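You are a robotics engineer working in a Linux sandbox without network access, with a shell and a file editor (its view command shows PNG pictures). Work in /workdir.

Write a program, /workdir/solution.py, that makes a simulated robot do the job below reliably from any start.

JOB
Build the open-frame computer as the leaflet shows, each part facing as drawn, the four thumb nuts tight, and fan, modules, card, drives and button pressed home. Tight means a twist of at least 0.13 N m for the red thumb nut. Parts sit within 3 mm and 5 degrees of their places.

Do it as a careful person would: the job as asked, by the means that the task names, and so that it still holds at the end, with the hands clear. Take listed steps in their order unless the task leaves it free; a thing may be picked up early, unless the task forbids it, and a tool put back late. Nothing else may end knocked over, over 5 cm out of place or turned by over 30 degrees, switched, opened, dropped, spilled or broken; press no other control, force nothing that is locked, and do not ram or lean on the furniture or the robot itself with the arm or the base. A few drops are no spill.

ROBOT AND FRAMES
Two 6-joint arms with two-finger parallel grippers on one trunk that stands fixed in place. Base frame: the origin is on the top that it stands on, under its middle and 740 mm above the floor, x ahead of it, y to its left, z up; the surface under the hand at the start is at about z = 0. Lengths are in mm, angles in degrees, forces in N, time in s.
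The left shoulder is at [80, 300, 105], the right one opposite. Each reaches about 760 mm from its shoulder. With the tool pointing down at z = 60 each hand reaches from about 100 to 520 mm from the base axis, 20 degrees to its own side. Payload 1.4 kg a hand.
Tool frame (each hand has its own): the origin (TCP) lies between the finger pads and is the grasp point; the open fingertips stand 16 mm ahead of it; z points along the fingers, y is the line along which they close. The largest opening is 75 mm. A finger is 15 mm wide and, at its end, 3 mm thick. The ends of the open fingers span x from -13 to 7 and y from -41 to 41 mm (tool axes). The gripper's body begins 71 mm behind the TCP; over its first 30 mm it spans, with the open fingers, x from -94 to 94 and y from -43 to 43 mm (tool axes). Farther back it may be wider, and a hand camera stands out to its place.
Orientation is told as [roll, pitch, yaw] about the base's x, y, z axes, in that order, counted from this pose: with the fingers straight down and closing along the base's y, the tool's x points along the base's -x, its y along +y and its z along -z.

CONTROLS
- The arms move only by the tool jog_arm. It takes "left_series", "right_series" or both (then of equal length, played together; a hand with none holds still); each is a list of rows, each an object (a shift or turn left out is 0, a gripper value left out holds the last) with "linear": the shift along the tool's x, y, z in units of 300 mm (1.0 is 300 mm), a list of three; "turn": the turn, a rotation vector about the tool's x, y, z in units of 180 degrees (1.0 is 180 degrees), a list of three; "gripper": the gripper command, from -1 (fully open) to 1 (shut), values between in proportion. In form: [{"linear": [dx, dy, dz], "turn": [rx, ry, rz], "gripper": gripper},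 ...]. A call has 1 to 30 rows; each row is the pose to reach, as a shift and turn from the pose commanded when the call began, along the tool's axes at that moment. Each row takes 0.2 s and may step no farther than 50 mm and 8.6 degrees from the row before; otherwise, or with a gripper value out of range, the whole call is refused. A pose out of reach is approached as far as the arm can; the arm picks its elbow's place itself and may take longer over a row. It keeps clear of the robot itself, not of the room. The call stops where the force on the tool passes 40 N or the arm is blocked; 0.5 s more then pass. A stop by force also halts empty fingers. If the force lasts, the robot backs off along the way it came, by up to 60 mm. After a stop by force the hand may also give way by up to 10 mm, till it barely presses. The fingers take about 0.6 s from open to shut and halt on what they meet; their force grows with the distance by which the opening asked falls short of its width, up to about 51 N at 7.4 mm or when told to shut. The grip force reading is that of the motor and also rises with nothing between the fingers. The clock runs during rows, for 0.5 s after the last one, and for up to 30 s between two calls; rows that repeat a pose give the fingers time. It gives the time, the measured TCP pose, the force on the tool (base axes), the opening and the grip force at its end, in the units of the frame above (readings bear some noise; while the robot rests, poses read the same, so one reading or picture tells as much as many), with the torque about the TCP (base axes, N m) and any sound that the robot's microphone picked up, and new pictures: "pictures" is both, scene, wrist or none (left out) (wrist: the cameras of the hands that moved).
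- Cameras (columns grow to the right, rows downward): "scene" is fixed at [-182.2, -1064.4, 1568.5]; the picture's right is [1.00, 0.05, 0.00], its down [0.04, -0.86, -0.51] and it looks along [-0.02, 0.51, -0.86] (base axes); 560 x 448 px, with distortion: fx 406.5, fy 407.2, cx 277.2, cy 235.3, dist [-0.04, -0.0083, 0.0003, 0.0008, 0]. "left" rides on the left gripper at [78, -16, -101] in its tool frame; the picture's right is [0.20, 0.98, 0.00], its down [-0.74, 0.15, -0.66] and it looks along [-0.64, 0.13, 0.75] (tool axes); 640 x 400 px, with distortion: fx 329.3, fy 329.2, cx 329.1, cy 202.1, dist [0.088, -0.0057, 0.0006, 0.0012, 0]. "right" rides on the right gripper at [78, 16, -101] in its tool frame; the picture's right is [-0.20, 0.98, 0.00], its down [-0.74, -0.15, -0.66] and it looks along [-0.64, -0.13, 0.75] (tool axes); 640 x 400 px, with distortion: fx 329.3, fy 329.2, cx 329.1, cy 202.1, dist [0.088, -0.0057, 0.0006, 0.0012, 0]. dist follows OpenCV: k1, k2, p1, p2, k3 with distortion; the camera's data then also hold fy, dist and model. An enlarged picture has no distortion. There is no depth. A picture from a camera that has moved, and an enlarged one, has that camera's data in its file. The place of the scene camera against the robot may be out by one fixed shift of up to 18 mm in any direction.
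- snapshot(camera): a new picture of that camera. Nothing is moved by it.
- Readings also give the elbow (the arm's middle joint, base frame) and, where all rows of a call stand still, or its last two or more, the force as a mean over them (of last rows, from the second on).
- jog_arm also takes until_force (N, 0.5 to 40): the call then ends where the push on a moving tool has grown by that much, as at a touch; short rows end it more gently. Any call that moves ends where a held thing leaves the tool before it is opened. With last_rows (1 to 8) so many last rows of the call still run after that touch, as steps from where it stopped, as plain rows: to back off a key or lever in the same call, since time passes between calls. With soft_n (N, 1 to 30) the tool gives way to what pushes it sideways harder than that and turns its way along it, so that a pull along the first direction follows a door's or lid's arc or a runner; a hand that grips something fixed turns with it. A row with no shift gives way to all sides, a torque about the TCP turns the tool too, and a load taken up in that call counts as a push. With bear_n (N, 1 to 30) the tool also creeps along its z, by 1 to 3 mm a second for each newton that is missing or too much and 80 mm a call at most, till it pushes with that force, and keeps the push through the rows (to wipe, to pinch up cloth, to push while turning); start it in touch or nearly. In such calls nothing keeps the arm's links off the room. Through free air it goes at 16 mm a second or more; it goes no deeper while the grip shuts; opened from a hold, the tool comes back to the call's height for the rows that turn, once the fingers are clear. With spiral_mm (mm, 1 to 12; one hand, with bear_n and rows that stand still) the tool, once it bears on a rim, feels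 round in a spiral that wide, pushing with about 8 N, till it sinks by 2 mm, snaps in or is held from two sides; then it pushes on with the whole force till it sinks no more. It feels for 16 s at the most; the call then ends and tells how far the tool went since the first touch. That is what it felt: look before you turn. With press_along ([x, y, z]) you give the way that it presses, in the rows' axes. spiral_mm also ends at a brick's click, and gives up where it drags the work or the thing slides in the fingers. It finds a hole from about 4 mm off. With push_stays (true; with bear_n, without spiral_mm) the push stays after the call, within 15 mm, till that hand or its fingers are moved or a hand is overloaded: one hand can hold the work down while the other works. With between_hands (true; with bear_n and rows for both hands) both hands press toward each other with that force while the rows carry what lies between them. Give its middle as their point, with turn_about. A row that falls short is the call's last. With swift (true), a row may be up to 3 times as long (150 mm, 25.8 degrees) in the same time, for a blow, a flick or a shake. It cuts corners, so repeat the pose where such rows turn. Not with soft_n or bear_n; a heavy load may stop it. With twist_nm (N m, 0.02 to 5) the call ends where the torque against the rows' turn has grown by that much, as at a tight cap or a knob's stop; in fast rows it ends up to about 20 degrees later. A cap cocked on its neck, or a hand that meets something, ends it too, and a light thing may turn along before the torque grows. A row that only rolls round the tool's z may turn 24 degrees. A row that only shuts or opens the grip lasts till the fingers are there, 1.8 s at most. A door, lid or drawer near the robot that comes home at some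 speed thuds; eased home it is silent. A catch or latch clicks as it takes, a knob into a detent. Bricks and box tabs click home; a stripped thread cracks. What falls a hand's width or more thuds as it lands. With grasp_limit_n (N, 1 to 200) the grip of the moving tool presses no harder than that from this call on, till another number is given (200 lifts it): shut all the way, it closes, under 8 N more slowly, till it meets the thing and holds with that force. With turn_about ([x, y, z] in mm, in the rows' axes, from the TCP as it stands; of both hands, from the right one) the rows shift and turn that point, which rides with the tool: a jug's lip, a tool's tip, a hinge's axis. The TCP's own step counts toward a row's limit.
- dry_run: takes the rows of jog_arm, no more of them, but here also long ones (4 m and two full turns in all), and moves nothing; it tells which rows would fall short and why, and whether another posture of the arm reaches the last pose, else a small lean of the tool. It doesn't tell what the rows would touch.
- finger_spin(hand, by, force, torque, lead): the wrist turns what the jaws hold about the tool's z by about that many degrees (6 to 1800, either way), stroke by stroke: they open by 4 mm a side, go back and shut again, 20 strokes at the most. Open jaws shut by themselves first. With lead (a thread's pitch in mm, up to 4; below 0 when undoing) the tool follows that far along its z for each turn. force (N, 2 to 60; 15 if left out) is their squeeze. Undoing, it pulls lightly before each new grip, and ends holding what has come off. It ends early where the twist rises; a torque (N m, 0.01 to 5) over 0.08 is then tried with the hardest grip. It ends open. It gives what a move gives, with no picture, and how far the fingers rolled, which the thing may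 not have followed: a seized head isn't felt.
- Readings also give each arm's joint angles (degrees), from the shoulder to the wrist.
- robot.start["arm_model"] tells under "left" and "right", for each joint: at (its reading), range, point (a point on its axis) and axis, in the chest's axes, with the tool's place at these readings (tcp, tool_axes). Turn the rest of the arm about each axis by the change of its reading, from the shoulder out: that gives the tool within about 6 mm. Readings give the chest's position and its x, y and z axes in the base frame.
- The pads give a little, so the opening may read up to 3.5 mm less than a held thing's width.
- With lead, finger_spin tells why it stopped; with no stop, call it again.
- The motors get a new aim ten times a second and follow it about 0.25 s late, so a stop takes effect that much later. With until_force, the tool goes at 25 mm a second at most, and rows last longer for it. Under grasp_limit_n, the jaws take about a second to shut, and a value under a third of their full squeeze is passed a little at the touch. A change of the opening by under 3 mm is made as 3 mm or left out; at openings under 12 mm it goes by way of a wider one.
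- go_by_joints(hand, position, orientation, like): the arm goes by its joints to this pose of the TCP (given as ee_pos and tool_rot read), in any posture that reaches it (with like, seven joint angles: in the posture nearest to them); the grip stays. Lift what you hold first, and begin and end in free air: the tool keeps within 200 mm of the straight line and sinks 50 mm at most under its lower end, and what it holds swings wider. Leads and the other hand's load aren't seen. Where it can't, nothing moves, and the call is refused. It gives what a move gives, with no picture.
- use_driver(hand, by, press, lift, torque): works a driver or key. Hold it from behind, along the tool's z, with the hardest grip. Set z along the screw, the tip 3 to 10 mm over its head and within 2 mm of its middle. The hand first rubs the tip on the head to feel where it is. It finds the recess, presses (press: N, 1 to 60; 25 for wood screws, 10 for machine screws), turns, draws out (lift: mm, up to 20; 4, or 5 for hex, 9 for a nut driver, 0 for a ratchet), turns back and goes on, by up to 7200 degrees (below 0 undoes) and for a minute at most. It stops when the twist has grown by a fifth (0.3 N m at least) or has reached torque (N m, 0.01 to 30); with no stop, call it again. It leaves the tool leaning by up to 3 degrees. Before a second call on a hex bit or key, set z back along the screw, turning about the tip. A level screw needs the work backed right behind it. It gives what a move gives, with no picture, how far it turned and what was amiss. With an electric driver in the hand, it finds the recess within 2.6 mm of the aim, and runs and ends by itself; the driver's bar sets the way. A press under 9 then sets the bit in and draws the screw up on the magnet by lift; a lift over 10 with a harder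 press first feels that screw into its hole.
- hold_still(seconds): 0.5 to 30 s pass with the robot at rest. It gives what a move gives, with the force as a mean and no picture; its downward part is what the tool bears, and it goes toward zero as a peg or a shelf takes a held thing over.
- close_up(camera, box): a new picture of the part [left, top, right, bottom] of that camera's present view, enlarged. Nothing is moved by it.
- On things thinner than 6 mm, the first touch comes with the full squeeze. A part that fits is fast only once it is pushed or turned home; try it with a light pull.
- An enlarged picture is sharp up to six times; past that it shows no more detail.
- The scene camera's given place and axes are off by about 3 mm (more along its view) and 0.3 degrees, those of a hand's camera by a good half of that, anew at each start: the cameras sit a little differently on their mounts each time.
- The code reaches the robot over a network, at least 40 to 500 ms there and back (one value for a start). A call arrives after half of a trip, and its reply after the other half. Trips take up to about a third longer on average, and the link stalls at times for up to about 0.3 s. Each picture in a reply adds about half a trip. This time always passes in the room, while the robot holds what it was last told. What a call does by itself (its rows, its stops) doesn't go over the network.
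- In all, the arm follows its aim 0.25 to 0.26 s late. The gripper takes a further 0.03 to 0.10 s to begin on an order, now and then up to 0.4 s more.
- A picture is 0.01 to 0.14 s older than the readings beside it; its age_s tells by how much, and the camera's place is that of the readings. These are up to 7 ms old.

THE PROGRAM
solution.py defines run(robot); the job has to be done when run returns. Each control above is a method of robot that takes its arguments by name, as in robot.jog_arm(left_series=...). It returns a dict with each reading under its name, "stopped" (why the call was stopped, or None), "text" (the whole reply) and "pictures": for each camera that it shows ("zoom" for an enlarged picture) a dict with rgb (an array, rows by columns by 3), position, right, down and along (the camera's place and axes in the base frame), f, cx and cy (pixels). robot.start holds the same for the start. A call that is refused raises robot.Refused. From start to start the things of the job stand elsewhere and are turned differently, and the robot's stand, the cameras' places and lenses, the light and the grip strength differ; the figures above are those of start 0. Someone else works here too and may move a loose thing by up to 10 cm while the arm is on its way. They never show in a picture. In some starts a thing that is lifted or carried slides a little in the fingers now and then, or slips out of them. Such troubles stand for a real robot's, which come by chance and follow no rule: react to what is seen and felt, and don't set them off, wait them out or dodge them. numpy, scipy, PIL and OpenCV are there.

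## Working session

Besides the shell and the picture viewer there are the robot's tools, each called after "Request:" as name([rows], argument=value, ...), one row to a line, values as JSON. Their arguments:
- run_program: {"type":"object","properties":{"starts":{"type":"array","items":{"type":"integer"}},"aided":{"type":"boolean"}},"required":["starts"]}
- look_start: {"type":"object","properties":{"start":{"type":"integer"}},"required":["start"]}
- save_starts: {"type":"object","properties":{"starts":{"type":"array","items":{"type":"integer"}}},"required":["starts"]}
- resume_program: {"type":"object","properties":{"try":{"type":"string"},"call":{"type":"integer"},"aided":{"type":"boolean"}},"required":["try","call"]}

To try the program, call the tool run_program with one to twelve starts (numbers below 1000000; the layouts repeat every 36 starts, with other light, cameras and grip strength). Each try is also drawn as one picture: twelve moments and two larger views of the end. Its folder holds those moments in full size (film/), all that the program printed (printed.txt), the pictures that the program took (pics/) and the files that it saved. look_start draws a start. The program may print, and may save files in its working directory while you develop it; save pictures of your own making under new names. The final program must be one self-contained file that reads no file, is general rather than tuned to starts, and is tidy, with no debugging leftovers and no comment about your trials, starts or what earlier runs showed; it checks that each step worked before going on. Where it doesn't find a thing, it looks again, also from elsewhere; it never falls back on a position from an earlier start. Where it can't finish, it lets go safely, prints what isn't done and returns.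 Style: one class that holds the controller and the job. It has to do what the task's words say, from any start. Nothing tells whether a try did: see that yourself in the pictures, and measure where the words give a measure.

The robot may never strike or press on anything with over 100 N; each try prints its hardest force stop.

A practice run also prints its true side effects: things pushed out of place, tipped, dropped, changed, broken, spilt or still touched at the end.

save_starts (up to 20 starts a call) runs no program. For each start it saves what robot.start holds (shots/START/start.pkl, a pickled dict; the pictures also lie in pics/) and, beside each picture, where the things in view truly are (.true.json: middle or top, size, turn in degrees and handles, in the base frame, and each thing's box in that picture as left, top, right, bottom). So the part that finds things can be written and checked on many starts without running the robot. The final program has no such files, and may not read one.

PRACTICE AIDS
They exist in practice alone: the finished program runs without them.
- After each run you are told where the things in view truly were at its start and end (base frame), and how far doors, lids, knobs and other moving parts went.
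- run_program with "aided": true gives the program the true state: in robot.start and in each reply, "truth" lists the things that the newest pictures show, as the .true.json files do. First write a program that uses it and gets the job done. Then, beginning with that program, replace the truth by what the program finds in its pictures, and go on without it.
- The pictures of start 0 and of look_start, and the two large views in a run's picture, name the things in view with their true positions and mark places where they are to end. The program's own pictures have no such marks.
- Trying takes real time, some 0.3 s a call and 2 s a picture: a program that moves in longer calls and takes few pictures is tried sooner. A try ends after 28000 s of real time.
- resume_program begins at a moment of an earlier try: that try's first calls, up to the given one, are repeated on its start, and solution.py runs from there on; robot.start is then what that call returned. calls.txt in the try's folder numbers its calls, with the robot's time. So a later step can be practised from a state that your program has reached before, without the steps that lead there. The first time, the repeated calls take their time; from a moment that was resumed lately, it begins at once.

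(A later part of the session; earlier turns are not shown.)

```bash
cd /workdir && ls -la . src dev && wc -l src/*.py && cat solution.py
```

```text
.:
total 96
drwxr-xr-x  8 agent agent 4096 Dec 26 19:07 .
drwxr-xr-x 22 root  root  4096 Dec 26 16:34 ..
-rw-r--r--  1 agent agent 4345 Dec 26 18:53 cal.py
drwxr-xr-x  3 agent agent 4096 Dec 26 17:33 dev
-rw-r--r--  1 agent agent  639 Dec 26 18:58 ed.py
-rw-r--r--  1 agent agent 2235 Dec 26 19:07 feas.py
-rw-r--r--  1 agent agent  459 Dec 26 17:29 jl.py
-rw-r--r--  1 agent agent  898 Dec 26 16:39 k0.py
-rw-r--r--  1 agent agent  838 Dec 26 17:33 lagfit.py
-rwxr-xr-x  1 agent agent   83 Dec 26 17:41 last.sh
-rwxr-xr-x  1 agent agent   67 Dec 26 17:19 mk.sh
-rw-r--r--  1 agent agent  784 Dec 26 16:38 mont.py
drwxr-xr-x  2 agent agent 4096 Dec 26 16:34 pics
-rw-r--r--  1 agent agent 1643 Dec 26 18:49 rect.py
drwxr-xr-x 38 agent agent 4096 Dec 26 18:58 runs
-rw-r--r--  1 agent agent 1014 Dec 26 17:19 see.py
drwxr-xr-x 40 agent agent 4096 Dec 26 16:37 shots
-rw-r--r--  1 agent agent  393 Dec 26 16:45 show.py
-rw-r--r--  1 agent agent  590 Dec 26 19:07 solution.py
drwxr-xr-x  2 agent agent 4096 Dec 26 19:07 src
drwxr-xr-x  3 agent agent 4096 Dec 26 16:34 start0
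-rw-r--r--  1 agent agent  653 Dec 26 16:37 tab.py

dev:
total 184
drwxr-xr-x 3 agent agent  4096 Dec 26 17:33 .
drwxr-xr-x 8 agent agent  4096 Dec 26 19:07 ..
-rw-r--r-- 1 agent agent  2500 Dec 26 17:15 P.json
drwxr-xr-x 2 agent agent  4096 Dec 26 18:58 __pycache__
-rw-r--r-- 1 agent agent  6175 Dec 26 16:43 base.py
-rw-r--r-- 1 agent agent  2475 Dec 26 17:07 calib.py
-rw-r--r-- 1 agent agent 78655 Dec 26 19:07 core.py
-rw-r--r-- 1 agent agent  8033 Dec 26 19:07 harness.py
-rw-r--r-- 1 agent agent  5825 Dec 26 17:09 models.py
-rw-r--r-- 1 agent agent  1229 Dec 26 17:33 plot.py
-rw-r--r-- 1 agent agent   842 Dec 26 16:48 rect.py
-rw-r--r-- 1 agent agent  2815 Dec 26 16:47 rough.py
-rw-r--r-- 1 agent agent   633 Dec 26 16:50 t1.py
-rw-r--r-- 1 agent agent   756 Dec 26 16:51 t2.py
-rw-r--r-- 1 agent agent   562 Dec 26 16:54 t3.py
-rw-r--r-- 1 agent agent   343 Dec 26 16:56 t4.py
-rw-r--r-- 1 agent agent  3217 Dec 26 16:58 t5.py
-rw-r--r-- 1 agent agent  1191 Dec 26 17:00 t6.py
-rw-r--r-- 1 agent agent   905 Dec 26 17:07 t7.py
-rw-r--r-- 1 agent agent   751 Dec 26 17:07 t8.py
-rw-r--r-- 1 agent agent  2961 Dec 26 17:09 t9.py
-rw-r--r-- 1 agent agent 11789 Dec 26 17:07 vis.py

src:
total 108
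drwxr-xr-x 2 agent agent  4096 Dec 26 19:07 .
drwxr-xr-x 8 agent agent  4096 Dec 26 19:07 ..
-rw-r--r-- 1 agent agent  5517 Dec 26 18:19 a_geom.py
-rw-r--r-- 1 agent agent 10208 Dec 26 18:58 b_shapes.py
-rw-r--r-- 1 agent agent 10791 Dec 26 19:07 c_vision.py
-rw-r--r-- 1 agent agent  4815 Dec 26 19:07 d_parts.py
-rw-r--r-- 1 agent agent 24349 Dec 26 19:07 e_ctrl.py
-rw-r--r-- 1 agent agent   886 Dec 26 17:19 f_find.py
-rw-r--r-- 1 agent agent  8142 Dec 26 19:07 g_plan.py
-rw-r--r-- 1 agent agent  9810 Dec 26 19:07 h_hand.py
-rw-r--r-- 1 agent agent  4100 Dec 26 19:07 i_nuts.py
-rw-r--r-- 1 agent agent    37 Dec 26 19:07 z_dev.py
  142 src/a_geom.py
  201 src/b_shapes.py
  180 src/c_vision.py
   93 src/d_parts.py
  439 src/e_ctrl.py
   22 src/f_find.py
  136 src/g_plan.py
  211 src/h_hand.py
   75 src/i_nuts.py
    2 src/z_dev.py
 1501 total
import sys; sys.path.insert(0,'/workdir/dev')
from harness import *
def run(robot):
    b=Dev.restore(robot,'032_start21',1030);b.cheat=True;b.verbose=0
    try:
        fr=b.all_of('frame')[0];bo=b.all_of('board')[0]
        for kind,host,S in [('module',bo,at(*p,0)) for p in SLOTS]+[('card',bo,at(*CARD_SLOT,0)),('button',fr,at(*RING,3))]+[('drive',fr,at(*p,0)) for p in BAYS[::-1]]:
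            try: t=put(b,kind,host,S);b.checkpoint(kind)
            except Trouble as e:
                b.say('FAIL',kind,e)
                if any(a.held for a in b.arms): break
    finally: b.dump()
```

```bash
cd /workdir && cat src/a_geom.py src/b_shapes.py
```

```text
"""Builds the open-frame computer.

Every part has a small solid model. The hand cameras fit these models to their pictures, and a Kalman
filter turns the fits into the places of the parts and the errors of the arms' readings. Moves are planned
in joint space against the same models. Lengths are in mm, joint angles in degrees.
"""
import functools
import itertools
from types import SimpleNamespace as Record

import cv2
import numpy as np
from scipy.spatial.distance import cdist
from scipy.spatial.transform import Rotation

# ---------------------------------------------------------------- rigid motions

DEG = np.pi / 180
EYE = np.eye(4)


def pose(R=np.eye(3), p=(0, 0, 0)):
    T = np.eye(4)
    T[:3, :3], T[:3, 3] = R, p
    return T


def spin(vector):
    return cv2.Rodrigues(np.array(vector, float))[0]


def at(x=0., y=0., z=0., yaw=0., pitch=0., roll=0.):
    return pose(spin([0, 0, yaw * DEG]) @ spin([0, pitch * DEG, 0]) @ spin([roll * DEG, 0, 0]), (x, y, z))


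def inv(T):
    return np.linalg.inv(T)


def apply(T, points):
    shift = T[..., :3, 3]
    return np.asarray(points, float) @ np.swapaxes(T[..., :3, :3], -1, -2) + (shift if T.ndim == 2 else shift[:, None])


def nudge(T, step):
    """T moved by a shift and a rotation vector along its own axes."""
    return T @ pose(spin(step[3:]), step[:3])


def between(A, B):
    """The step with which nudge takes A to B."""
    D = inv(A) @ B
    return np.r_[D[:3, 3], Rotation.from_matrix(D[:3, :3]).as_rotvec()]


def adjoint(T):
    """Carries a small step given in the frame T over to the frame that T is given in."""
    A = np.kron(np.eye(2), T[:3, :3])
    A[:3, 3:] = np.cross(T[:3, 3], T[:3, :3].T).T
    return A


def spread(shift, turn):
    """A covariance of steps from deviations in mm and degrees."""
    return np.diag(np.r_[np.ones(3) * shift, np.ones(3) * turn * DEG] ** 2)


def norm(v):
    return np.linalg.norm(v, axis=-1)


# ---------------------------------------------------------------- the arm

DOWN = at(pitch=180)
LINKS = [((0, 0, 0), 2), ((20, 0, 0), 1), ((0, 0, 264), 1), ((245, 0, 60), 1), ((74, 0, 0), 2), ((0, 0, 0), 0)]
FLANGE = at(166.3, 0, -44, pitch=90)
LOW = np.array([-140, -80, -64, -88, -88, -118.])
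HIGH = np.array([140, 118, 85, 88, 88, 118.])
FRICTION = np.array([[-.4, 0, 0, -.55, -.68, -.76], [.4, 0, 0, .55, .68, .76]])
FRICTION_BY_LOAD = np.array([[0, -1.3, -1.25, -2.4, -2, -2], [0, .93, .9, 1.8, 2, 2]])
SCATTER = np.array([.1, .3, .45, .2, .1, .1])
STIFFNESS = np.array([80, 80, 80, 10, 10, 10]) * 1000 * DEG
FINGER = [(-71, -94, 7, 2, 28), (-52, -67.5, 5.1, 3.8, 25.1), (-10.4, -28.5, 5.35, .67, 7.6), (15, -6.3, 5.7, 0, 2.93),
          (16, -3, 4, 0, 2)]
OPEN = 75.


def chain(base, q):
    """The frames of the six links and of the tool, for any number of postures."""
    q = np.asarray(q, float) * DEG
    T, frames = base, []
    for joint, (offset, axis) in enumerate(LINKS):
        link = np.tile(pose(p=offset), q.shape[:-1] + (1, 1))
        a, b = (axis + 1) % 3, (axis + 2) % 3
        link[..., a, a] = link[..., b, b] = np.cos(q[..., joint])
        link[..., b, a] = np.sin(q[..., joint])
        link[..., a, b] = -link[..., b, a]
        T = T @ link
        frames.append(T)
    return np.stack(frames + [T @ FLANGE], -3)


def posture(base, tool):
    """The joint angles for tool poses; NaN where they are too far."""
    T = inv(base) @ tool @ inv(FLANGE)
    x, y, z = np.moveaxis(T[..., :3, 3], -1, 0)
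    swing = np.arctan2(y, x)
    c, s = np.cos(swing)[..., None], np.sin(swing)[..., None]
    out, across = c * T[..., 0, :3] + s * T[..., 1, :3], c * T[..., 1, :3] - s * T[..., 0, :3]
    pitch = np.arctan2(-T[..., 2, 0], out[..., 0])
    pitch = np.where(pitch < -2, pitch + 2 * np.pi, pitch)
    r, h = np.hypot(x, y) - 20 - 74 * np.cos(pitch), z + 74 * np.sin(pitch)
    d, upper, fore = np.hypot(r, h), 264, np.hypot(245, 60)
    with np.errstate(invalid='ignore'):
        shoulder = np.pi / 2 - np.arctan2(h, r) - np.arccos((upper ** 2 + d * d - fore ** 2) / (2 * upper * d))
        elbow = np.pi / 2 + np.arctan2(60, 245) - np.arccos((upper ** 2 + fore ** 2 - d * d) / (2 * upper * fore))
    return np.stack([swing, shoulder, elbow, pitch - shoulder - elbow, np.arcsin(np.clip(across[..., 0], -1, 1)),
                     np.arctan2(-across[..., 2], across[..., 1])], -1) / DEG


def jacobian(frames, T):
    """The step of the frame T, riding on the tool, for a degree of each joint."""
    axes = np.array([frames[j][:3, axis] for j, (_, axis) in enumerate(LINKS)]) * DEG
    return np.c_[np.cross(axes, T[:3, 3] - frames[:6, :3, 3]) @ T[:3, :3], axes @ T[:3, :3]].T


def hand_balls(width, side):
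    """Balls (x, y, z, radius) that fill the fingers, the gripper and its camera."""
    balls = []
    for z in (14.5, 10, 4, -3, -11, -21, -34, -49, -64):
        back, front, thick = (np.interp(z, [f[0] for f in FINGER], [f[k] for f in FINGER]) for k in (1, 2, 4))
        r = thick / 2
        for x in np.linspace(back + r, front - r, 4):
            balls += [(x, sign * (width / 2 + r), z, r * (1 if z > -15 else 1.15)) for sign in (-1, 1)]
    balls += [(x, y, -88, 23) for x in (-74, -44, -14) for y in (-36, 0, 36)]
    balls += [(-44, 0, -120, 40), (-44, 0, -160, 42), (30, -8 * side, -118, 14), (78, -16 * side, -103, 25)]
    return np.array(balls)


ARM_BALLS = ([(1, (0, 0, z), 46) for z in (0, 70, 135, 200, 264)] + [(2, (x, 0, 60), 42) for x in (60, 120, 180, 245)]
             + [(3, (37, 0, 0), 40), (3, (74, 0, 55), 42)])

# ---------------------------------------------------------------- solid models

COLOURS = dict(wood=(165, 115, 65), pcb=(32, 105, 56), black=(42, 42, 42), hole=(14, 14, 14), blue=(40, 85, 155),
               cream=(215, 205, 180), yellow=(225, 185, 50), plate=(172, 172, 170), white=(215, 212, 200),
               red=(165, 25, 15), purple=(95, 50, 140), orange=(215, 115, 45), green=(65, 160, 70),
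               grey=(108, 108, 108), steel=(150, 150, 150), teal=(22, 48, 54))
INK = .03


def prism(outline, z0, z1, colour, weight=1., T=EYE, top=None, circle=None):
    """A convex solid. Its weight tells how much its edges count in a fit."""
    outline = np.array(outline, float)
    return Record(foot=outline, top=outline if top is None else np.array(top, float), z=(z0, z1), colour=colour,
                  weight=weight, T=T, circle=circle, bevel=0.)


def oblong(x0, x1, y0, y1):
    return [(x0, y0), (x1, y0), (x1, y1), (x0, y1)]


def box(x, y, length, width, *rest):
    return prism(oblong(x - length / 2, x + length / 2, y - width / 2, y + width / 2), *rest)


def rounded(bevel, solid):
    """The box with its edges taken off."""
    solid.bevel = bevel
    return solid


def disc(x, y, r, *rest):
    a = np.arange(16) * np.pi / 8
    return prism(np.c_[x + 1.01 * r * np.cos(a), y + 1.01 * r * np.sin(a)], *rest, circle=(x, y, r))


def ticks(length, step):
    n = max(int(length / step + .4), 1)
    return (np.arange(n)[:, None] + .5) / n


def solid_edges(s, step):
    """For each edge, rows of point, tangent and radius; a radius marks the outline of a cylinder."""
    (z0, z1), runs = s.z, []
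    if s.bevel:
        low, high = np.r_[s.foot[0], z0], np.r_[s.foot[2], z1]
        cores = [(low + cut, high - cut) for cut in s.bevel * (1 - np.eye(3))]
        return [run for a, b in cores for run in solid_edges(prism(oblong(a[0], b[0], a[1], b[1]), a[2], b[2], ''), step)]
    levels = [(s.top, z1)] if z1 - z0 < .3 else [(s.foot, z0), (s.top, z1)]

    def line(a, b, radius=0.):
        u = ticks(norm(b - a), step)
        runs.append(np.c_[a + u * (b - a), 0 * u + (b - a) / norm(b - a), 0 * u + radius])

    if s.circle:
        x, y, r = s.circle
        a = ticks(max(6.3 * r, 16 * step), step) * 2 * np.pi
        runs += [np.c_[x + r * np.cos(a), y + r * np.sin(a), z + 0 * a, -np.sin(a), np.cos(a), 0 * a, 0 * a]
                 for _, z in levels]
        for sign in (-1, 1)[:2 * len(levels) - 2]:
            line(np.r_[x, y, z0], np.r_[x, y, z1], sign * r)
    else:
        for i in range(len(s.foot)):
            for ring, z in levels:
                line(np.r_[ring[i - 1], z], np.r_[ring[i], z])
            if len(levels) > 1:
                line(np.r_[s.foot[i], z0], np.r_[s.top[i], z1])
    return [np.c_[apply(s.T, rows[:, :3]), rows[:, 3:6] @ s.T[:3, :3].T, rows[:, 6]] for rows in runs]


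def shape(solids, step=.8):
    """Prepares solids for ray casting (planes), for fitting (edge points) and for planning (boxes)."""
    planes, edges, corners, boxes = [], [np.zeros((0, 10))], [], []
    for k, s in enumerate(solids):
        foot, top = np.insert(s.foot, 2, s.z[0], 1), np.insert(s.top, 2, s.z[1], 1)
        n = np.cross(np.roll(foot, -1, 0) - foot, top - foot)
        n = np.r_[n / norm(n)[:, None], [[0, 0, 1], [0, 0, -1]]]
        d = (n * np.r_[foot, top[:1], foot[:1]]).sum(1)
        if s.bevel:
            a, b = np.nonzero(np.triu(np.abs(n @ n.T) < .5))
            n, d = np.r_[n, (n[a] + n[b]) / 2 ** .5], np.r_[d, (d[a] + d[b] - s.bevel) / 2 ** .5]
        n = n @ s.T[:3, :3].T
        planes.append(np.c_[n, d + n @ s.T[:3, 3], np.full(len(n), k)])
        own = np.r_[foot, top]
        corners.append(apply(s.T, own))
        if s.z[1] - s.z[0] > .3:
            boxes.append((s.T @ pose(p=(own.min(0) + own.max(0)) / 2), np.ptp(own, axis=0) / 2))
        for rows in solid_edges(s, step) if s.weight else ():
            edges.append(np.c_[rows, np.tile([k, s.weight, len(edges)], (len(rows), 1))])
    planes, corners = np.concatenate(planes).astype(np.float32), np.concatenate(corners)
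    owner = planes[:, 4].astype(int)
    hull = np.concatenate([apply(T, list(itertools.product(*(np.linspace(-h, h, int(h / 9) + 2) for h in half))))
                           for T, half in sorted(boxes, key=lambda b: -np.sort(b[1])[1:].prod())[:3]])
    return Record(normals=planes[:, :3], offsets=planes[:, 3], owner=owner,
                  first=np.searchsorted(owner, np.arange(len(solids))), edges=np.concatenate(edges), hull=hull,
                  names=np.array([s.colour for s in solids]), colours=np.array([COLOURS[s.colour] for s in solids], float),
                  sharp=np.array([not s.bevel for s in solids]), middle=(corners.min(0) + corners.max(0)) / 2,
                  radius=norm(np.ptp(corners, axis=0)) / 2,
                  box_poses=np.array([b[0] for b in boxes]), box_halves=np.array([b[1] for b in boxes]))


def gripper_shape(width, weight=0.):
    solids = [box(-42, 0, 104, 110, -110, -68, 'black', 0)]
    for sign in (-1, 1):
        rings = [oblong(back, front, *sorted(sign * (width / 2 + np.array([gap, thick]))))
                 for _, back, front, gap, thick in FINGER]
        solids += [prism(rings[k], FINGER[k][0], FINGER[k + 1][0], 'black', weight * (k > 0), top=rings[k + 1])
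                   for k in range(4)]
    return shape(solids)


CORNERS = [(-1, -1), (1, 1), (-1, 1), (1, -1)]
HOLES = [(94.3 * a, 77.3 * b) for a, b in CORNERS]
POSTS = [(-33, 8.1), (77.2, 8.1)]
SOCKET = (22.1, 8.1)
SLOTS = [(16, -42), (16, -62)]
CARD_SLOT = (-69.1, 14.1)
BOARD_X = -52
BAYS = [(133.7, 40.3), (93.6, 40.3)]
RING = (113.7, -55)
PLATE_Z = 16.
STUD = 30.


def frame_solids():
    solids = [box(0, 0, 336, 195.4, -5.4, 0, 'plate'), disc(*RING, 19, 0, 16.2, 'black'),
              disc(*RING, 10.6, 16.2, 16.2 + INK, 'hole', .5)]
    for (x, y), top in zip(HOLES, (STUD, STUD, STUD - 4, STUD - 4)):
        solids += [disc(BOARD_X + x, y, 2, 0, top - 2, 'steel'), disc(BOARD_X + x, y, .8, top - 2, top, 'steel', 0)]
    for x, y in BAYS:
        solids += [box(x, y, 15.6, 78.6, 0, 24.1, 'black'), box(x, y, 10.5, 73.8, 24.1, 24.1 + INK, 'hole', .5)]
    return solids


def board_solids():
    sx, sy = SOCKET
    solids = [box(0, 0, 203, 170, -1.6, 0, 'pcb'), box(sx, sy, 45, 45, 0, 2.9, 'cream'),
              prism([(-9.1, -23), (1.3, -23), (-9.1, -12.6)], 0, INK, 'yellow'),
              box(22.1, 49.9, 64.2, 15.2, 0, 19.8, 'black', .3), box(*CARD_SLOT, 9.1, 91.6, 0, 10, 'blue')]
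    for x, y in HOLES:
        solids += [disc(x, y, 5.1, 0, INK, 'white', 2), disc(x, y, 2.65, 0, 2 * INK, 'steel')]
    for x, y in SLOTS:
        solids += [box(x, y, 140.6, 8.5, 0, 7.15, 'black'), box(x, y, 136.1, 4, 7.15, 7.15 + INK, 'hole', .3)]
    for a, b in CORNERS:
        solids += [box(sx + 21 * a, sy + 15.25 * b, 3.2, 7.1, 2.9, 5.5, 'cream', .5),
                   box(sx + 15.25 * a, sy + 21 * b, 7.1, 3.2, 2.9, 5.5, 'cream', .5)]
    for x, y in POSTS:
        solids += [disc(x, y, 4, 0, 11.6, 'steel', 0), disc(x, y, 2, 11.6, 24.5, 'steel', .5),
                   disc(x, y, .8, 24.5, 26.5, 'steel', 0)]
    for k in range(4):
        solids += [disc(-22.1 - 8 * k, 48.2, 3, 0, 7.5, 'steel', 0), disc(-22.1 - 8 * k, 48.2, 2.8, 7.5, 7.5 + INK, 'white', .5)]
    return solids + [box(x, 74.3, length, 22, 0, height, 'steel', .5)
                     for x, length, height in ((-36.1, 18, 23.7), (-12, 20, 29.7), (14, 20, 29.7), (40.1, 18, 17.7))]


def cut_square(half, cut):
    return [(cut - half, -half), (half, -half), (half, half), (-half, half), (-half, cut - half)]


def sink_solids():
    solids = [box(0, 0, 54.9, 56, 4.2, 29.6, 'steel'), box(0, 0, 128, 15.9, 4.2, 6.3, 'black', 1.5),
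              box(0, 0, 30, 30, 0, 4.2, 'steel', 0)]
    for a in (-1, 1):
        solids += [disc(55 * a, 0, 3, 6.3, 6.3 + INK, 'steel', 2), disc(23.5 * a, 23.5 * a, 2, 29.6, 35, 'steel', .5)]
    return solids


def card_solids():
    solids = [rounded(1.4, box(0, -3.75, 17.8, 142.5, 11.4, 70.5, 'black')), box(0, .5, 1.6, 85, 0, 11.4, 'yellow', 0),
              box(0, -44.2, 12.3, 48.3, 70.5, 70.5 + INK, 'green', 2), box(0, 68.1, 17.8, 1.3, 11.6, 76, 'steel', .5)]
    face = at(8.9, yaw=90, roll=90)
    for y in (-40, 22.5):
        solids += [disc(y, 39.4, 25.25, 0, INK, 'green', 1, face), disc(y, 39.4, 22.6, 0, 2 * INK, 'black', 1, face)]
    return solids


SHAPES = dict(
    frame=shape(frame_solids(), 1.5),
    board=shape(board_solids(), 1.5),
    spacer=shape([disc(0, 0, 6.5, 0, 16, 'white'), disc(0, 0, 2.5, 16, 16 + INK, 'grey')]),
    nut=shape([disc(0, 0, 8.8, 6.4, 20, 'red'), disc(0, 0, 6.1, 0, 6.4, 'red'), disc(0, 0, 2.3, 20, 20 + INK, 'hole')]),
    button=shape([disc(0, 0, 10.05, 0, 13.1, 'black'), disc(0, 0, 13.5, 13.1, 21.2, 'steel'),
                  disc(0, 0, 9.5, 21.2, 23.2, 'green')]),
    chip=shape([prism(cut_square(19, 5.1), 0, 1.5, 'pcb'), prism(cut_square(16.1, 8), 1.5, 4.4, 'steel'),
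                prism([(-11.2, -11.2), (-.9, -11.2), (-11.2, -.9)], 4.4, 4.4 + INK, 'yellow')]),
    sink=shape(sink_solids()),
    fan=shape([box(0, 0, 56, 56, 0, 15, 'black'), disc(0, 0, 26.3, 15, 15 + INK, 'teal', .5),
               disc(0, 0, 7.5, 15, 15 + 2 * INK, 'white', 0)]
              + [disc(23.6 * a, 23.6 * b, 2.2, 15, 15 + INK, 'hole', 2) for a, b in CORNERS]),
    module=shape([box(0, 0, 133, 6.55, 8.4, 34, 'white'), box(46.6, 0, 30, 6.9, 26.8, 34.3, 'purple', 2),
                  box(0, 0, 133, 1.3, 0, 8.4, 'yellow', .3)]),
    card=shape(card_solids()),
    drive=shape([box(0, 0, 6.75, 70, 6, 100, 'blue'), box(0, 27.6, 7.4, 15.4, 94.5, 100.3, 'orange', 2),
                 box(0, -6, 6.75, 58, 0, 6, 'black', .5), box(0, 61.7, 56.4, 61, 0, INK, 'white', 1, at(3.38, yaw=90, roll=90))]),
    chip_stand=shape([box(0, 0, 48, 48, 0, 3, 'black'), box(0, 0, 26, 26, 3, 14, 'black', 0)]),
    module_stand=shape([box(0, 0, 152, 70, 0, 10.5, 'grey')]),
    card_stand=shape([box(0, 0, 60, 120, 0, 15, 'grey')]),
    drive_stand=shape([box(0, 0, 80, 90, 0, 22, 'grey')]),
    board_stand=shape([box(0, 0, 136, 140, 0, 20, 'grey', 0)]),
    leaflet=shape([box(0, -3, 420, 6, 0, 297, 'white', 1, at(0, -96, 0, roll=-27))], 3),
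)
```

```bash
cd /workdir && cat src/c_vision.py src/d_parts.py
```

```text
# ---------------------------------------------------------------- fitting models to pictures

MODEL_ERROR = .2
OPPONENT = np.array([[1 / 3, 1 / 3, 1 / 3], [1.1, -1.1, 0], [.55, .55, -1.1]])


def camera_pose(picture):
    u, _, v = np.linalg.svd(np.array([picture['right'], picture['down'], picture['along']]).T)
    return pose(u @ v, picture['position'])


def make_view(picture):
    """The picture without lens distortion."""
    rgb, f, centre = picture['rgb'], picture['f'], np.array([picture['cx'], picture['cy']])
    valid = np.ones(rgb.shape[:2], bool)
    if 'dist' in picture:
        height, width = valid.shape
        old = np.array([[f, 0, centre[0]], [0, picture['fy'], centre[1]], [0, 0, 1]])
        f, centre = f * 1.125, centre * 1.125 - [20, 6]
        new = np.array([[f, 0, centre[0]], [0, f, centre[1]], [0, 0, 1]])
        x, y = cv2.initUndistortRectifyMap(old, np.array(picture['dist']), None, new, (width + 40, height + 38), cv2.CV_32FC1)
        valid = (x > 0) & (y > 0) & (x < width - 1) & (y < height - 1)
        rgb = cv2.remap(rgb, x, y, cv2.INTER_CUBIC, borderMode=cv2.BORDER_REPLICATE)
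    valid[:3] = valid[-3:] = valid[:, :3] = valid[:, -3:] = False
    return Record(rgb=rgb, f=f, centre=centre, valid=valid, blurred={})


def project(view, X):
    return view.f * X[..., :2] / np.maximum(X[..., 2:], 1) + view.centre


def rays(view, pixels):
    d = np.c_[(pixels - view.centre) / view.f, np.ones(len(pixels))]
    return d / norm(d)[:, None]


def lookup(image, pixels):
    """The image at these pixels, its border standing for all that lies beyond."""
    index = np.clip(np.rint(pixels), 0, [image.shape[1] - 1, image.shape[0] - 1]).astype(int)
    return image[index[..., 1], index[..., 0]]


def cast(scene, directions, up):
    """Sends rays from the origin into a list of (shape, pose): range, what is hit, its shade and whether it mirrors."""
    n = len(directions)
    ranges, hit, shiny = np.full(n, 1e5), np.full(n, -1), np.zeros(n, bool)
    shade = np.tile(np.array(COLOURS['wood'], float), (n, 1))
    for number, (model, T) in enumerate(scene):
        middle = apply(T, model.middle)
        along = directions @ middle
        k = np.flatnonzero((middle @ middle - along ** 2 < model.radius ** 2) & (along > -model.radius))
        if not len(k):
            continue
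        slope = (directions[k] @ T[:3, :3]).astype(np.float32) @ model.normals.T
        slope[slope == 0] = 1e-9
        t = (model.offsets + model.normals @ (T[:3, 3] @ T[:3, :3]).astype(np.float32)) / slope
        entering = np.where(slope < 0, t, -1e6)
        near = np.maximum.reduceat(entering, model.first, 1)
        near[(near > np.minimum.reduceat(np.where(slope > 0, t, 1e6), model.first, 1)) | (near < 0)] = 1e6
        closer = near.min(1) < ranges[k]
        k, near = k[closer], near[closer]
        solid = near.argmin(1)
        face = np.where(model.owner == solid[:, None], entering[closer], -1e7).argmax(1)
        light = .6 + .4 * np.clip(model.normals[face] @ (up @ T[:3, :3]), -.5, 1)
        ranges[k], hit[k], shiny[k] = near.min(1), number * 1000 + solid, model.names[solid] == 'steel'
        shade[k] = model.colours[solid] * light[:, None]
    return ranges, hit, shade, shiny


def visible_edges(view, model, M, others, most):
    """The edge points of the model at M (camera frame) that show, with the step in colour expected across each."""
    E = model.edges
    X, t = apply(M, E[:, :3]), E[:, 3:6] @ M[:3, :3].T
    k = E[:, 6] != 0
    v = X[k] - t[k] * (X[k] * t[k]).sum(1)[:, None]
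    d = norm(v)[:, None] + 1e-6
    sine = np.clip(E[k, 6:7] / d, -.9, .9)
    X[k] += E[k, 6:7] * (np.cross(t[k], v) * np.sqrt(1 - sine ** 2) - sine * v) / d
    u, tangent = project(view, X), t[:, :2] - X[:, :2] * t[:, 2:] / np.maximum(X[:, 2:], 1)
    k = np.flatnonzero((X[:, 2] > 15) & lookup(view.valid, u) & (norm(tangent) > .15))
    k = k[np.linspace(0, len(k) - 1, min(len(k), 3 * most)).astype(int)]
    u, X, n = u[k], X[k], np.c_[-tangent[k, 1], tangent[k, 0]] / norm(tangent[k])[:, None]
    side = n * max(1., view.f / 600)
    ranges, hit, shade, shiny = (a.reshape((3, len(k)) + a.shape[1:])
                                 for a in cast([(model, M)] + others, rays(view, np.r_[u - side, u + side, u]), view.up))
    change = (np.log(shade[1] + 10) - np.log(shade[0] + 10)) @ OPPONENT.T
    g = np.flatnonzero((ranges[2] > norm(X) - .8) & (hit[:2] == E[k, 7]).any(0) & (norm(change) > .12)
                       & ((hit[0] != hit[1]) | model.sharp[E[k, 7].astype(int)]))
    cell = np.floor(u[g] / 3.5) @ [3, 3000] + np.rint(np.abs(n[g, 0]) * 2)
    g = g[np.sort(np.unique(cell, return_index=True)[1])]
    g = g[np.linspace(0, len(g) - 1, min(len(g), most)).astype(int)]
    X, n = X[g], n[g]
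    slope = view.f / X[:, 2:] * np.c_[n, -(n * X[:, :2]).sum(1) / X[:, 2]] @ M[:3, :3]
    return Record(u=u[g], n=n, change=change[g], shiny=shiny[:2].any(0)[g], crease=(hit[0] == hit[1])[g],
                  weight=E[k[g], 8], run=E[k[g], 9], depth=X[:, 2], J=np.c_[slope, np.cross(apply(inv(M), X), slope)])


def edge_candidates(view, e, reach, blur, count):
    """For each edge point, where picture edges cross its normal and how well each looks like the one expected."""
    if blur not in view.blurred:
        view.blurred[blur] = cv2.GaussianBlur(view.rgb.astype(np.float32), (0, 0), blur)
    step = max(.5, .6 * blur)
    offsets = np.arange(-np.ceil(reach / step) - 2, np.ceil(reach / step) + 3) * step
    P = e.u[:, None] + offsets[:, None] * e.n[:, None]
    along = np.c_[-e.n[:, 1], e.n[:, 0]][:, None] * max(1.5, 1.5 * blur)
    profile = sum(cv2.remap(view.blurred[blur], (P + a * along).astype(np.float32), None, cv2.INTER_LINEAR,
                            borderMode=cv2.BORDER_REPLICATE) for a in (-1, 0, 1)) / 3
    slope, offsets = norm(profile[:, 2:] - profile[:, :-2]), offsets[1:-1]
    h = int(np.ceil(1.6 * max(blur, .9) / step))
    logs = np.log(np.pad(profile, ((0, 0), (h, h), (0, 0)), 'edge') + 10) @ OPPONENT.T.astype(np.float32)
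    change = (logs[:, 2 * h:] - logs[:, :-2 * h])[:, 1:-1]
    size, expected, tint = norm(change) + 1e-6, norm(e.change)[:, None], norm(e.change[:, 1:])[:, None] + 1e-6
    cosine = np.einsum('nki,ni->nk', change, e.change) / size / expected
    tinted = np.einsum('nki,ni->nk', change[..., 1:], e.change[:, 1:]) / tint ** 2
    like = np.clip((cosine - .1) / .7, 0, 1)
    like = np.where(tint > .3, np.maximum(like * np.clip(.3 + 4 * tinted, .15, 1), np.clip(tinted / .45, 0, .9)), like)
    unsure = (e.shiny | e.crease)[:, None] | (expected < .45)
    like = np.maximum(like, .6 * unsure)
    faint = np.where(unsure, .08, np.clip(.25 * expected, .1, .3))
    peak = np.zeros(slope.shape, bool)
    peak[:, 1:-1] = (slope[:, 1:-1] > np.maximum(slope[:, :-2], 1.5 * step)) & (slope[:, 1:-1] >= slope[:, 2:])
    quality = like * size ** 2 / (size ** 2 + faint ** 2) * peak * lookup(view.valid, P[:, 1:-1])
    j = np.argsort(-quality * (1 - .3 * np.abs(offsets) / reach), 1)[:, :count]
    i, inner = np.arange(len(j))[:, None], np.clip(j, 1, len(offsets) - 2)
    a, b, c = slope[i, inner - 1], slope[i, inner], slope[i, inner + 1]
    return offsets[j] + step * np.clip(.5 * (a - c) / np.minimum(a - 2 * b + c, -1e-6), -.5, .5), quality[i, j]


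def weighted_slopes(view, e, trust):
    """Turns the edge points' offsets into information about the pose, given that each edge of the model is a little off."""
    runs = e.run == np.unique(e.run)[:, None]
    flaws = runs @ ((MODEL_ERROR * view.f / e.depth) ** 2 + .05) / runs.sum(1)
    shared = runs * trust
    return e.J.T * trust - (shared @ e.J).T / (shared.sum(1) + 1 / flaws) @ shared


def fit(view, model, prior, cov, others, rng, start=None):
    """The likeliest pose of the model in the camera frame, the share of its edges found, and the information matrix
    and vector that the view gives about the step from the prior."""
    M, stiffness, fine = prior if start is None else start, inv(cov), float(np.clip(view.f / 900, .7, 1.5))
    for attempt in range(6):
        e = visible_edges(view, model, M, others, 250 if attempt < 1 else 400)
        if len(e.u) < 8:
            return None
        J, away, weight = e.J, between(prior, M), e.weight * min(1., 120 / e.weight.sum())
        doubt = np.sqrt(np.percentile(((J @ cov) * J).sum(1), 85))
        reach = np.clip(2.8 * doubt, 4 * fine, 60 * fine)
        offsets, quality = edge_candidates(view, e, reach, fine if reach < 14 * fine else 2 * fine, 4 if reach < 15 else 7)
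        steps, scales = np.zeros((1, 6)), np.geomspace(1.8 * fine, .7 * fine, 6)
        if doubt > 1.2 * fine:
            scale = max(doubt / 5, 1.2 * fine)
            steps = np.r_[steps, 1.2 * rng.standard_normal((int(min(150 * doubt, 2500)), 6)) @ np.linalg.cholesky(cov).T]
            grid = np.linspace(-reach, reach, 61)[:, None]
            table = (quality[:, None] * np.exp(-.5 * ((grid - offsets[:, None]) / scale) ** 2)).max(2) * weight[:, None]
            table[:, [0, -1]] = 0
            cells = np.clip(np.rint((steps @ J.T + reach) * 30 / reach), 0, 60).astype(int)
            merit = table[np.arange(len(J)), cells].sum(1) - .25 * ((steps + away) @ stiffness * (steps + away)).sum(1)
            steps, scales = steps[np.argsort(-merit)[:10]], np.geomspace(1.3 * scale, max(fine, scale / 3), 8)
        slop = .7 * MODEL_ERROR * view.f / e.depth
        for scale in scales:
            errors, variance = offsets - (steps @ J.T)[..., None], scale ** 2 + slop ** 2
            belief = quality * np.exp(-.5 * errors ** 2 / variance[:, None])
            total = belief.sum(2)
            trust = weight * total / (total + .15) / variance
            info = (J.T * trust[:, None]) @ J
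            pull = (trust * (belief * errors).sum(2) / (total + 1e-9)) @ J - (steps + away) @ stiffness
            steps = steps + np.linalg.solve(info + stiffness, pull[..., None])[..., 0]
        best = (belief.max(2) @ weight - .25 * ((steps + away) @ stiffness * (steps + away)).sum(1)).argmax()
        M, moved = nudge(M, steps[best]), J @ steps[best]
        if len(steps) == 1 and np.abs(moved).max() < 1.5 * fine:
            break
        cov = inv(stiffness + info[best] / (30 if len(steps) > 1 else 5))
    found = (quality * np.exp(-.5 * ((offsets - moved[:, None]) / np.hypot(1.1 * fine, slop)[:, None]) ** 2)).max(1)
    seen = (belief * offsets).sum(2)[best] / (total[best] + 1e-9) - moved
    weighted = weighted_slopes(view, e, trust[best])
    step, score, count = between(prior, M), found @ weight / weight.sum(), e.weight.sum()
    return Record(M=M, step=step, info=weighted @ J, pull=weighted @ (seen + J @ step), score=score, count=count,
                  good=score > .33 + 2 / count and step @ stiffness @ step < 60)


# ---------------------------------------------------------------- how each part is handled

PAD = 9.
BACK = 40.
NUT_OPENING = 29.
LONGEST_STROKE = 204
PITCH = .7
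TIGHT = .28
ANY_YAW = range(0, 360, 15)
SQUARE = range(0, 360, 90)
LEANS = range(-60, 61, 10)


def grips(width, yaws, spots, leans, cost=0.):
    """Tool poses in a part's frame that put the pads on these spots and close across the part's y turned by each yaw."""
    return [(at(x, y, z + 4 * np.sin(lean * DEG) ** 2, yaw, lean) @ DOWN @ at(z=-PAD), width, cost + np.hypot(x, y) / 20)
            for yaw in yaws for x, y, z in spots for lean in leans]


def slab_grips(width, yaw, along, heights):
    """Grips on the faces of an upright slab, from above, from its ends and from below."""
    spots = [(u, heights[-1], range(-70, 71, 10)) for u in along] + [(u, heights[0], range(140, 221, 20)) for u in along[::2]]
    spots += [(u, z, np.sign(u) * np.arange(30, 131, 20)) for u in (along[0], along[-1]) for z in heights[1:-1]]
    return [(at(yaw=yaw) @ at(u, 0, z, 0, lean) @ at(yaw=flip) @ DOWN @ at(z=-PAD), width, abs(u) / 20)
            for u, z, leans in spots for lean in leans for flip in (0, 180)]


def part(all_grips, turns, play, rise, mouth, rest=0., push=4., weight=0., stands=True):
    """turns: the yaws that look alike; play: room beside each finger; rise: the lift that frees it; mouth and rest: its
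    height over its seat when it starts to go in and when it lies there loose; push: the force that seats it;
    stands: whether it can be put down on the table."""
    tools, widths, costs = map(np.array, zip(*all_grips))
    return Record(grips=tools, widths=widths, costs=costs, turns=np.array([at(yaw=yaw) for yaw in turns]),
                  round=len(turns) > 4, play=play, rise=rise, mouth=mouth, rest=rest, push=push, snaps=push > 20,
                  weight=weight, stands=stands)


PARTS = dict(
    spacer=part(grips(13, ANY_YAW, [(0, 0, 11)], LEANS), ANY_YAW, 8, 12, STUD),
    board=part(grips(43, (0, 180), [(2, 63.8, 12)], range(-30, 31, 10), -3), [0], 6, 20, STUD - 16, weight=3, stands=False),
    nut=part(grips(18, ANY_YAW, [(0, 0, 14.5)], LEANS), ANY_YAW, 8, 12, 12.4, 5),
    chip=part(grips(38, SQUARE, [(0, 0, 6.2)], range(-30, 31, 5)), [0], 6, 10, 2.7, push=2, stands=False),
    sink=part(grips(56, (0, 180), [(0, 0, 22)], LEANS) + grips(55, (90, 270), [(0, 0, 23)], LEANS, .5), (0, 180), 8, 12, 15,
              weight=1.5),
    fan=part(grips(56, SQUARE, [(0, 0, 10)], LEANS), SQUARE, 8, 12, 5.4, 1.5, 26, .4),
    module=part(slab_grips(6.6, 0, range(-54, 55, 18), (17, 22, 26)), [0], 7, 14, 7.2, 4.8, 30, .3, False),
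    card=part(slab_grips(18, 90, range(-54, 55, 18), (26, 42, 58)), [0], 9, 18, 10, 5.4, 30, 2.2, False),
    button=part(grips(27, ANY_YAW, [(0, 0, 21.5)], LEANS), ANY_YAW, 8, 12, 13.2, 1.2, 28),
    drive=part(slab_grips(6.8, 90, range(-24, 25, 12), (18, 40, 64, 88)), [0], 7, 26, 24, 5, 30, .7, False),
)


class Trouble(Exception):
    """A step did not work."""


def need(condition, trouble):
    if not condition:
        raise Trouble(trouble)


def cheapest(costs, extra, patience=400):
    """The index and the whole cost of the best entry, working out the dear extra cost only where it matters."""
    best = np.unravel_index(0, costs.shape), np.inf
    for flat in np.argsort(costs, None)[:patience]:
        k = np.unravel_index(flat, costs.shape)
        if costs[k] + .3 >= best[1]:
            break
        best = min(best, (k, costs[k] + extra(*k)), key=lambda entry: entry[1])
    return best


def gap(room, centres, radii):
    """The narrowest gap between balls and the boxes and balls of a room, up to 30 mm."""
    least, middle = min(30, (cdist(centres, room.centres) - radii[:, None] - room.radii).min()), centres.mean(0)
    near = (norm(np.maximum(np.abs(middle @ room.turns + room.shifts) - room.halves, 0))
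            < (norm(centres - middle) + radii).max() + least)
    outside = np.abs(centres @ room.turns[near] + room.shifts[near, None]) - room.halves[near, None]
    return (norm(np.maximum(outside, 0)) + np.minimum(outside.max(-1), 0) - radii).min(initial=least)


@functools.cache
def hand_gaps(kind):
    """The gap between the hands when the left holds a part with one grip (rows) and the right with another."""
    part, hands = PARTS[kind], []
    for side in (1, -1):
        balls = hand_balls(part.widths[0], side)
        balls = balls[(balls[:, 3] > 13) | ((balls[:, 1] > 0) & np.isin(balls[:, 2], (14.5, -3, -21, -49)))]
        hands.append(apply(part.grips, balls[:, :3]))
    radii, (left, right) = balls[:, 3] + np.clip(-balls[:, 2] / 8, 0, 12), hands
    return np.array([(cdist(right.reshape(-1, 3), hand).reshape(len(right), len(radii), -1) - radii - radii[:, None]).min((1, 2))
                     for hand in left])
```

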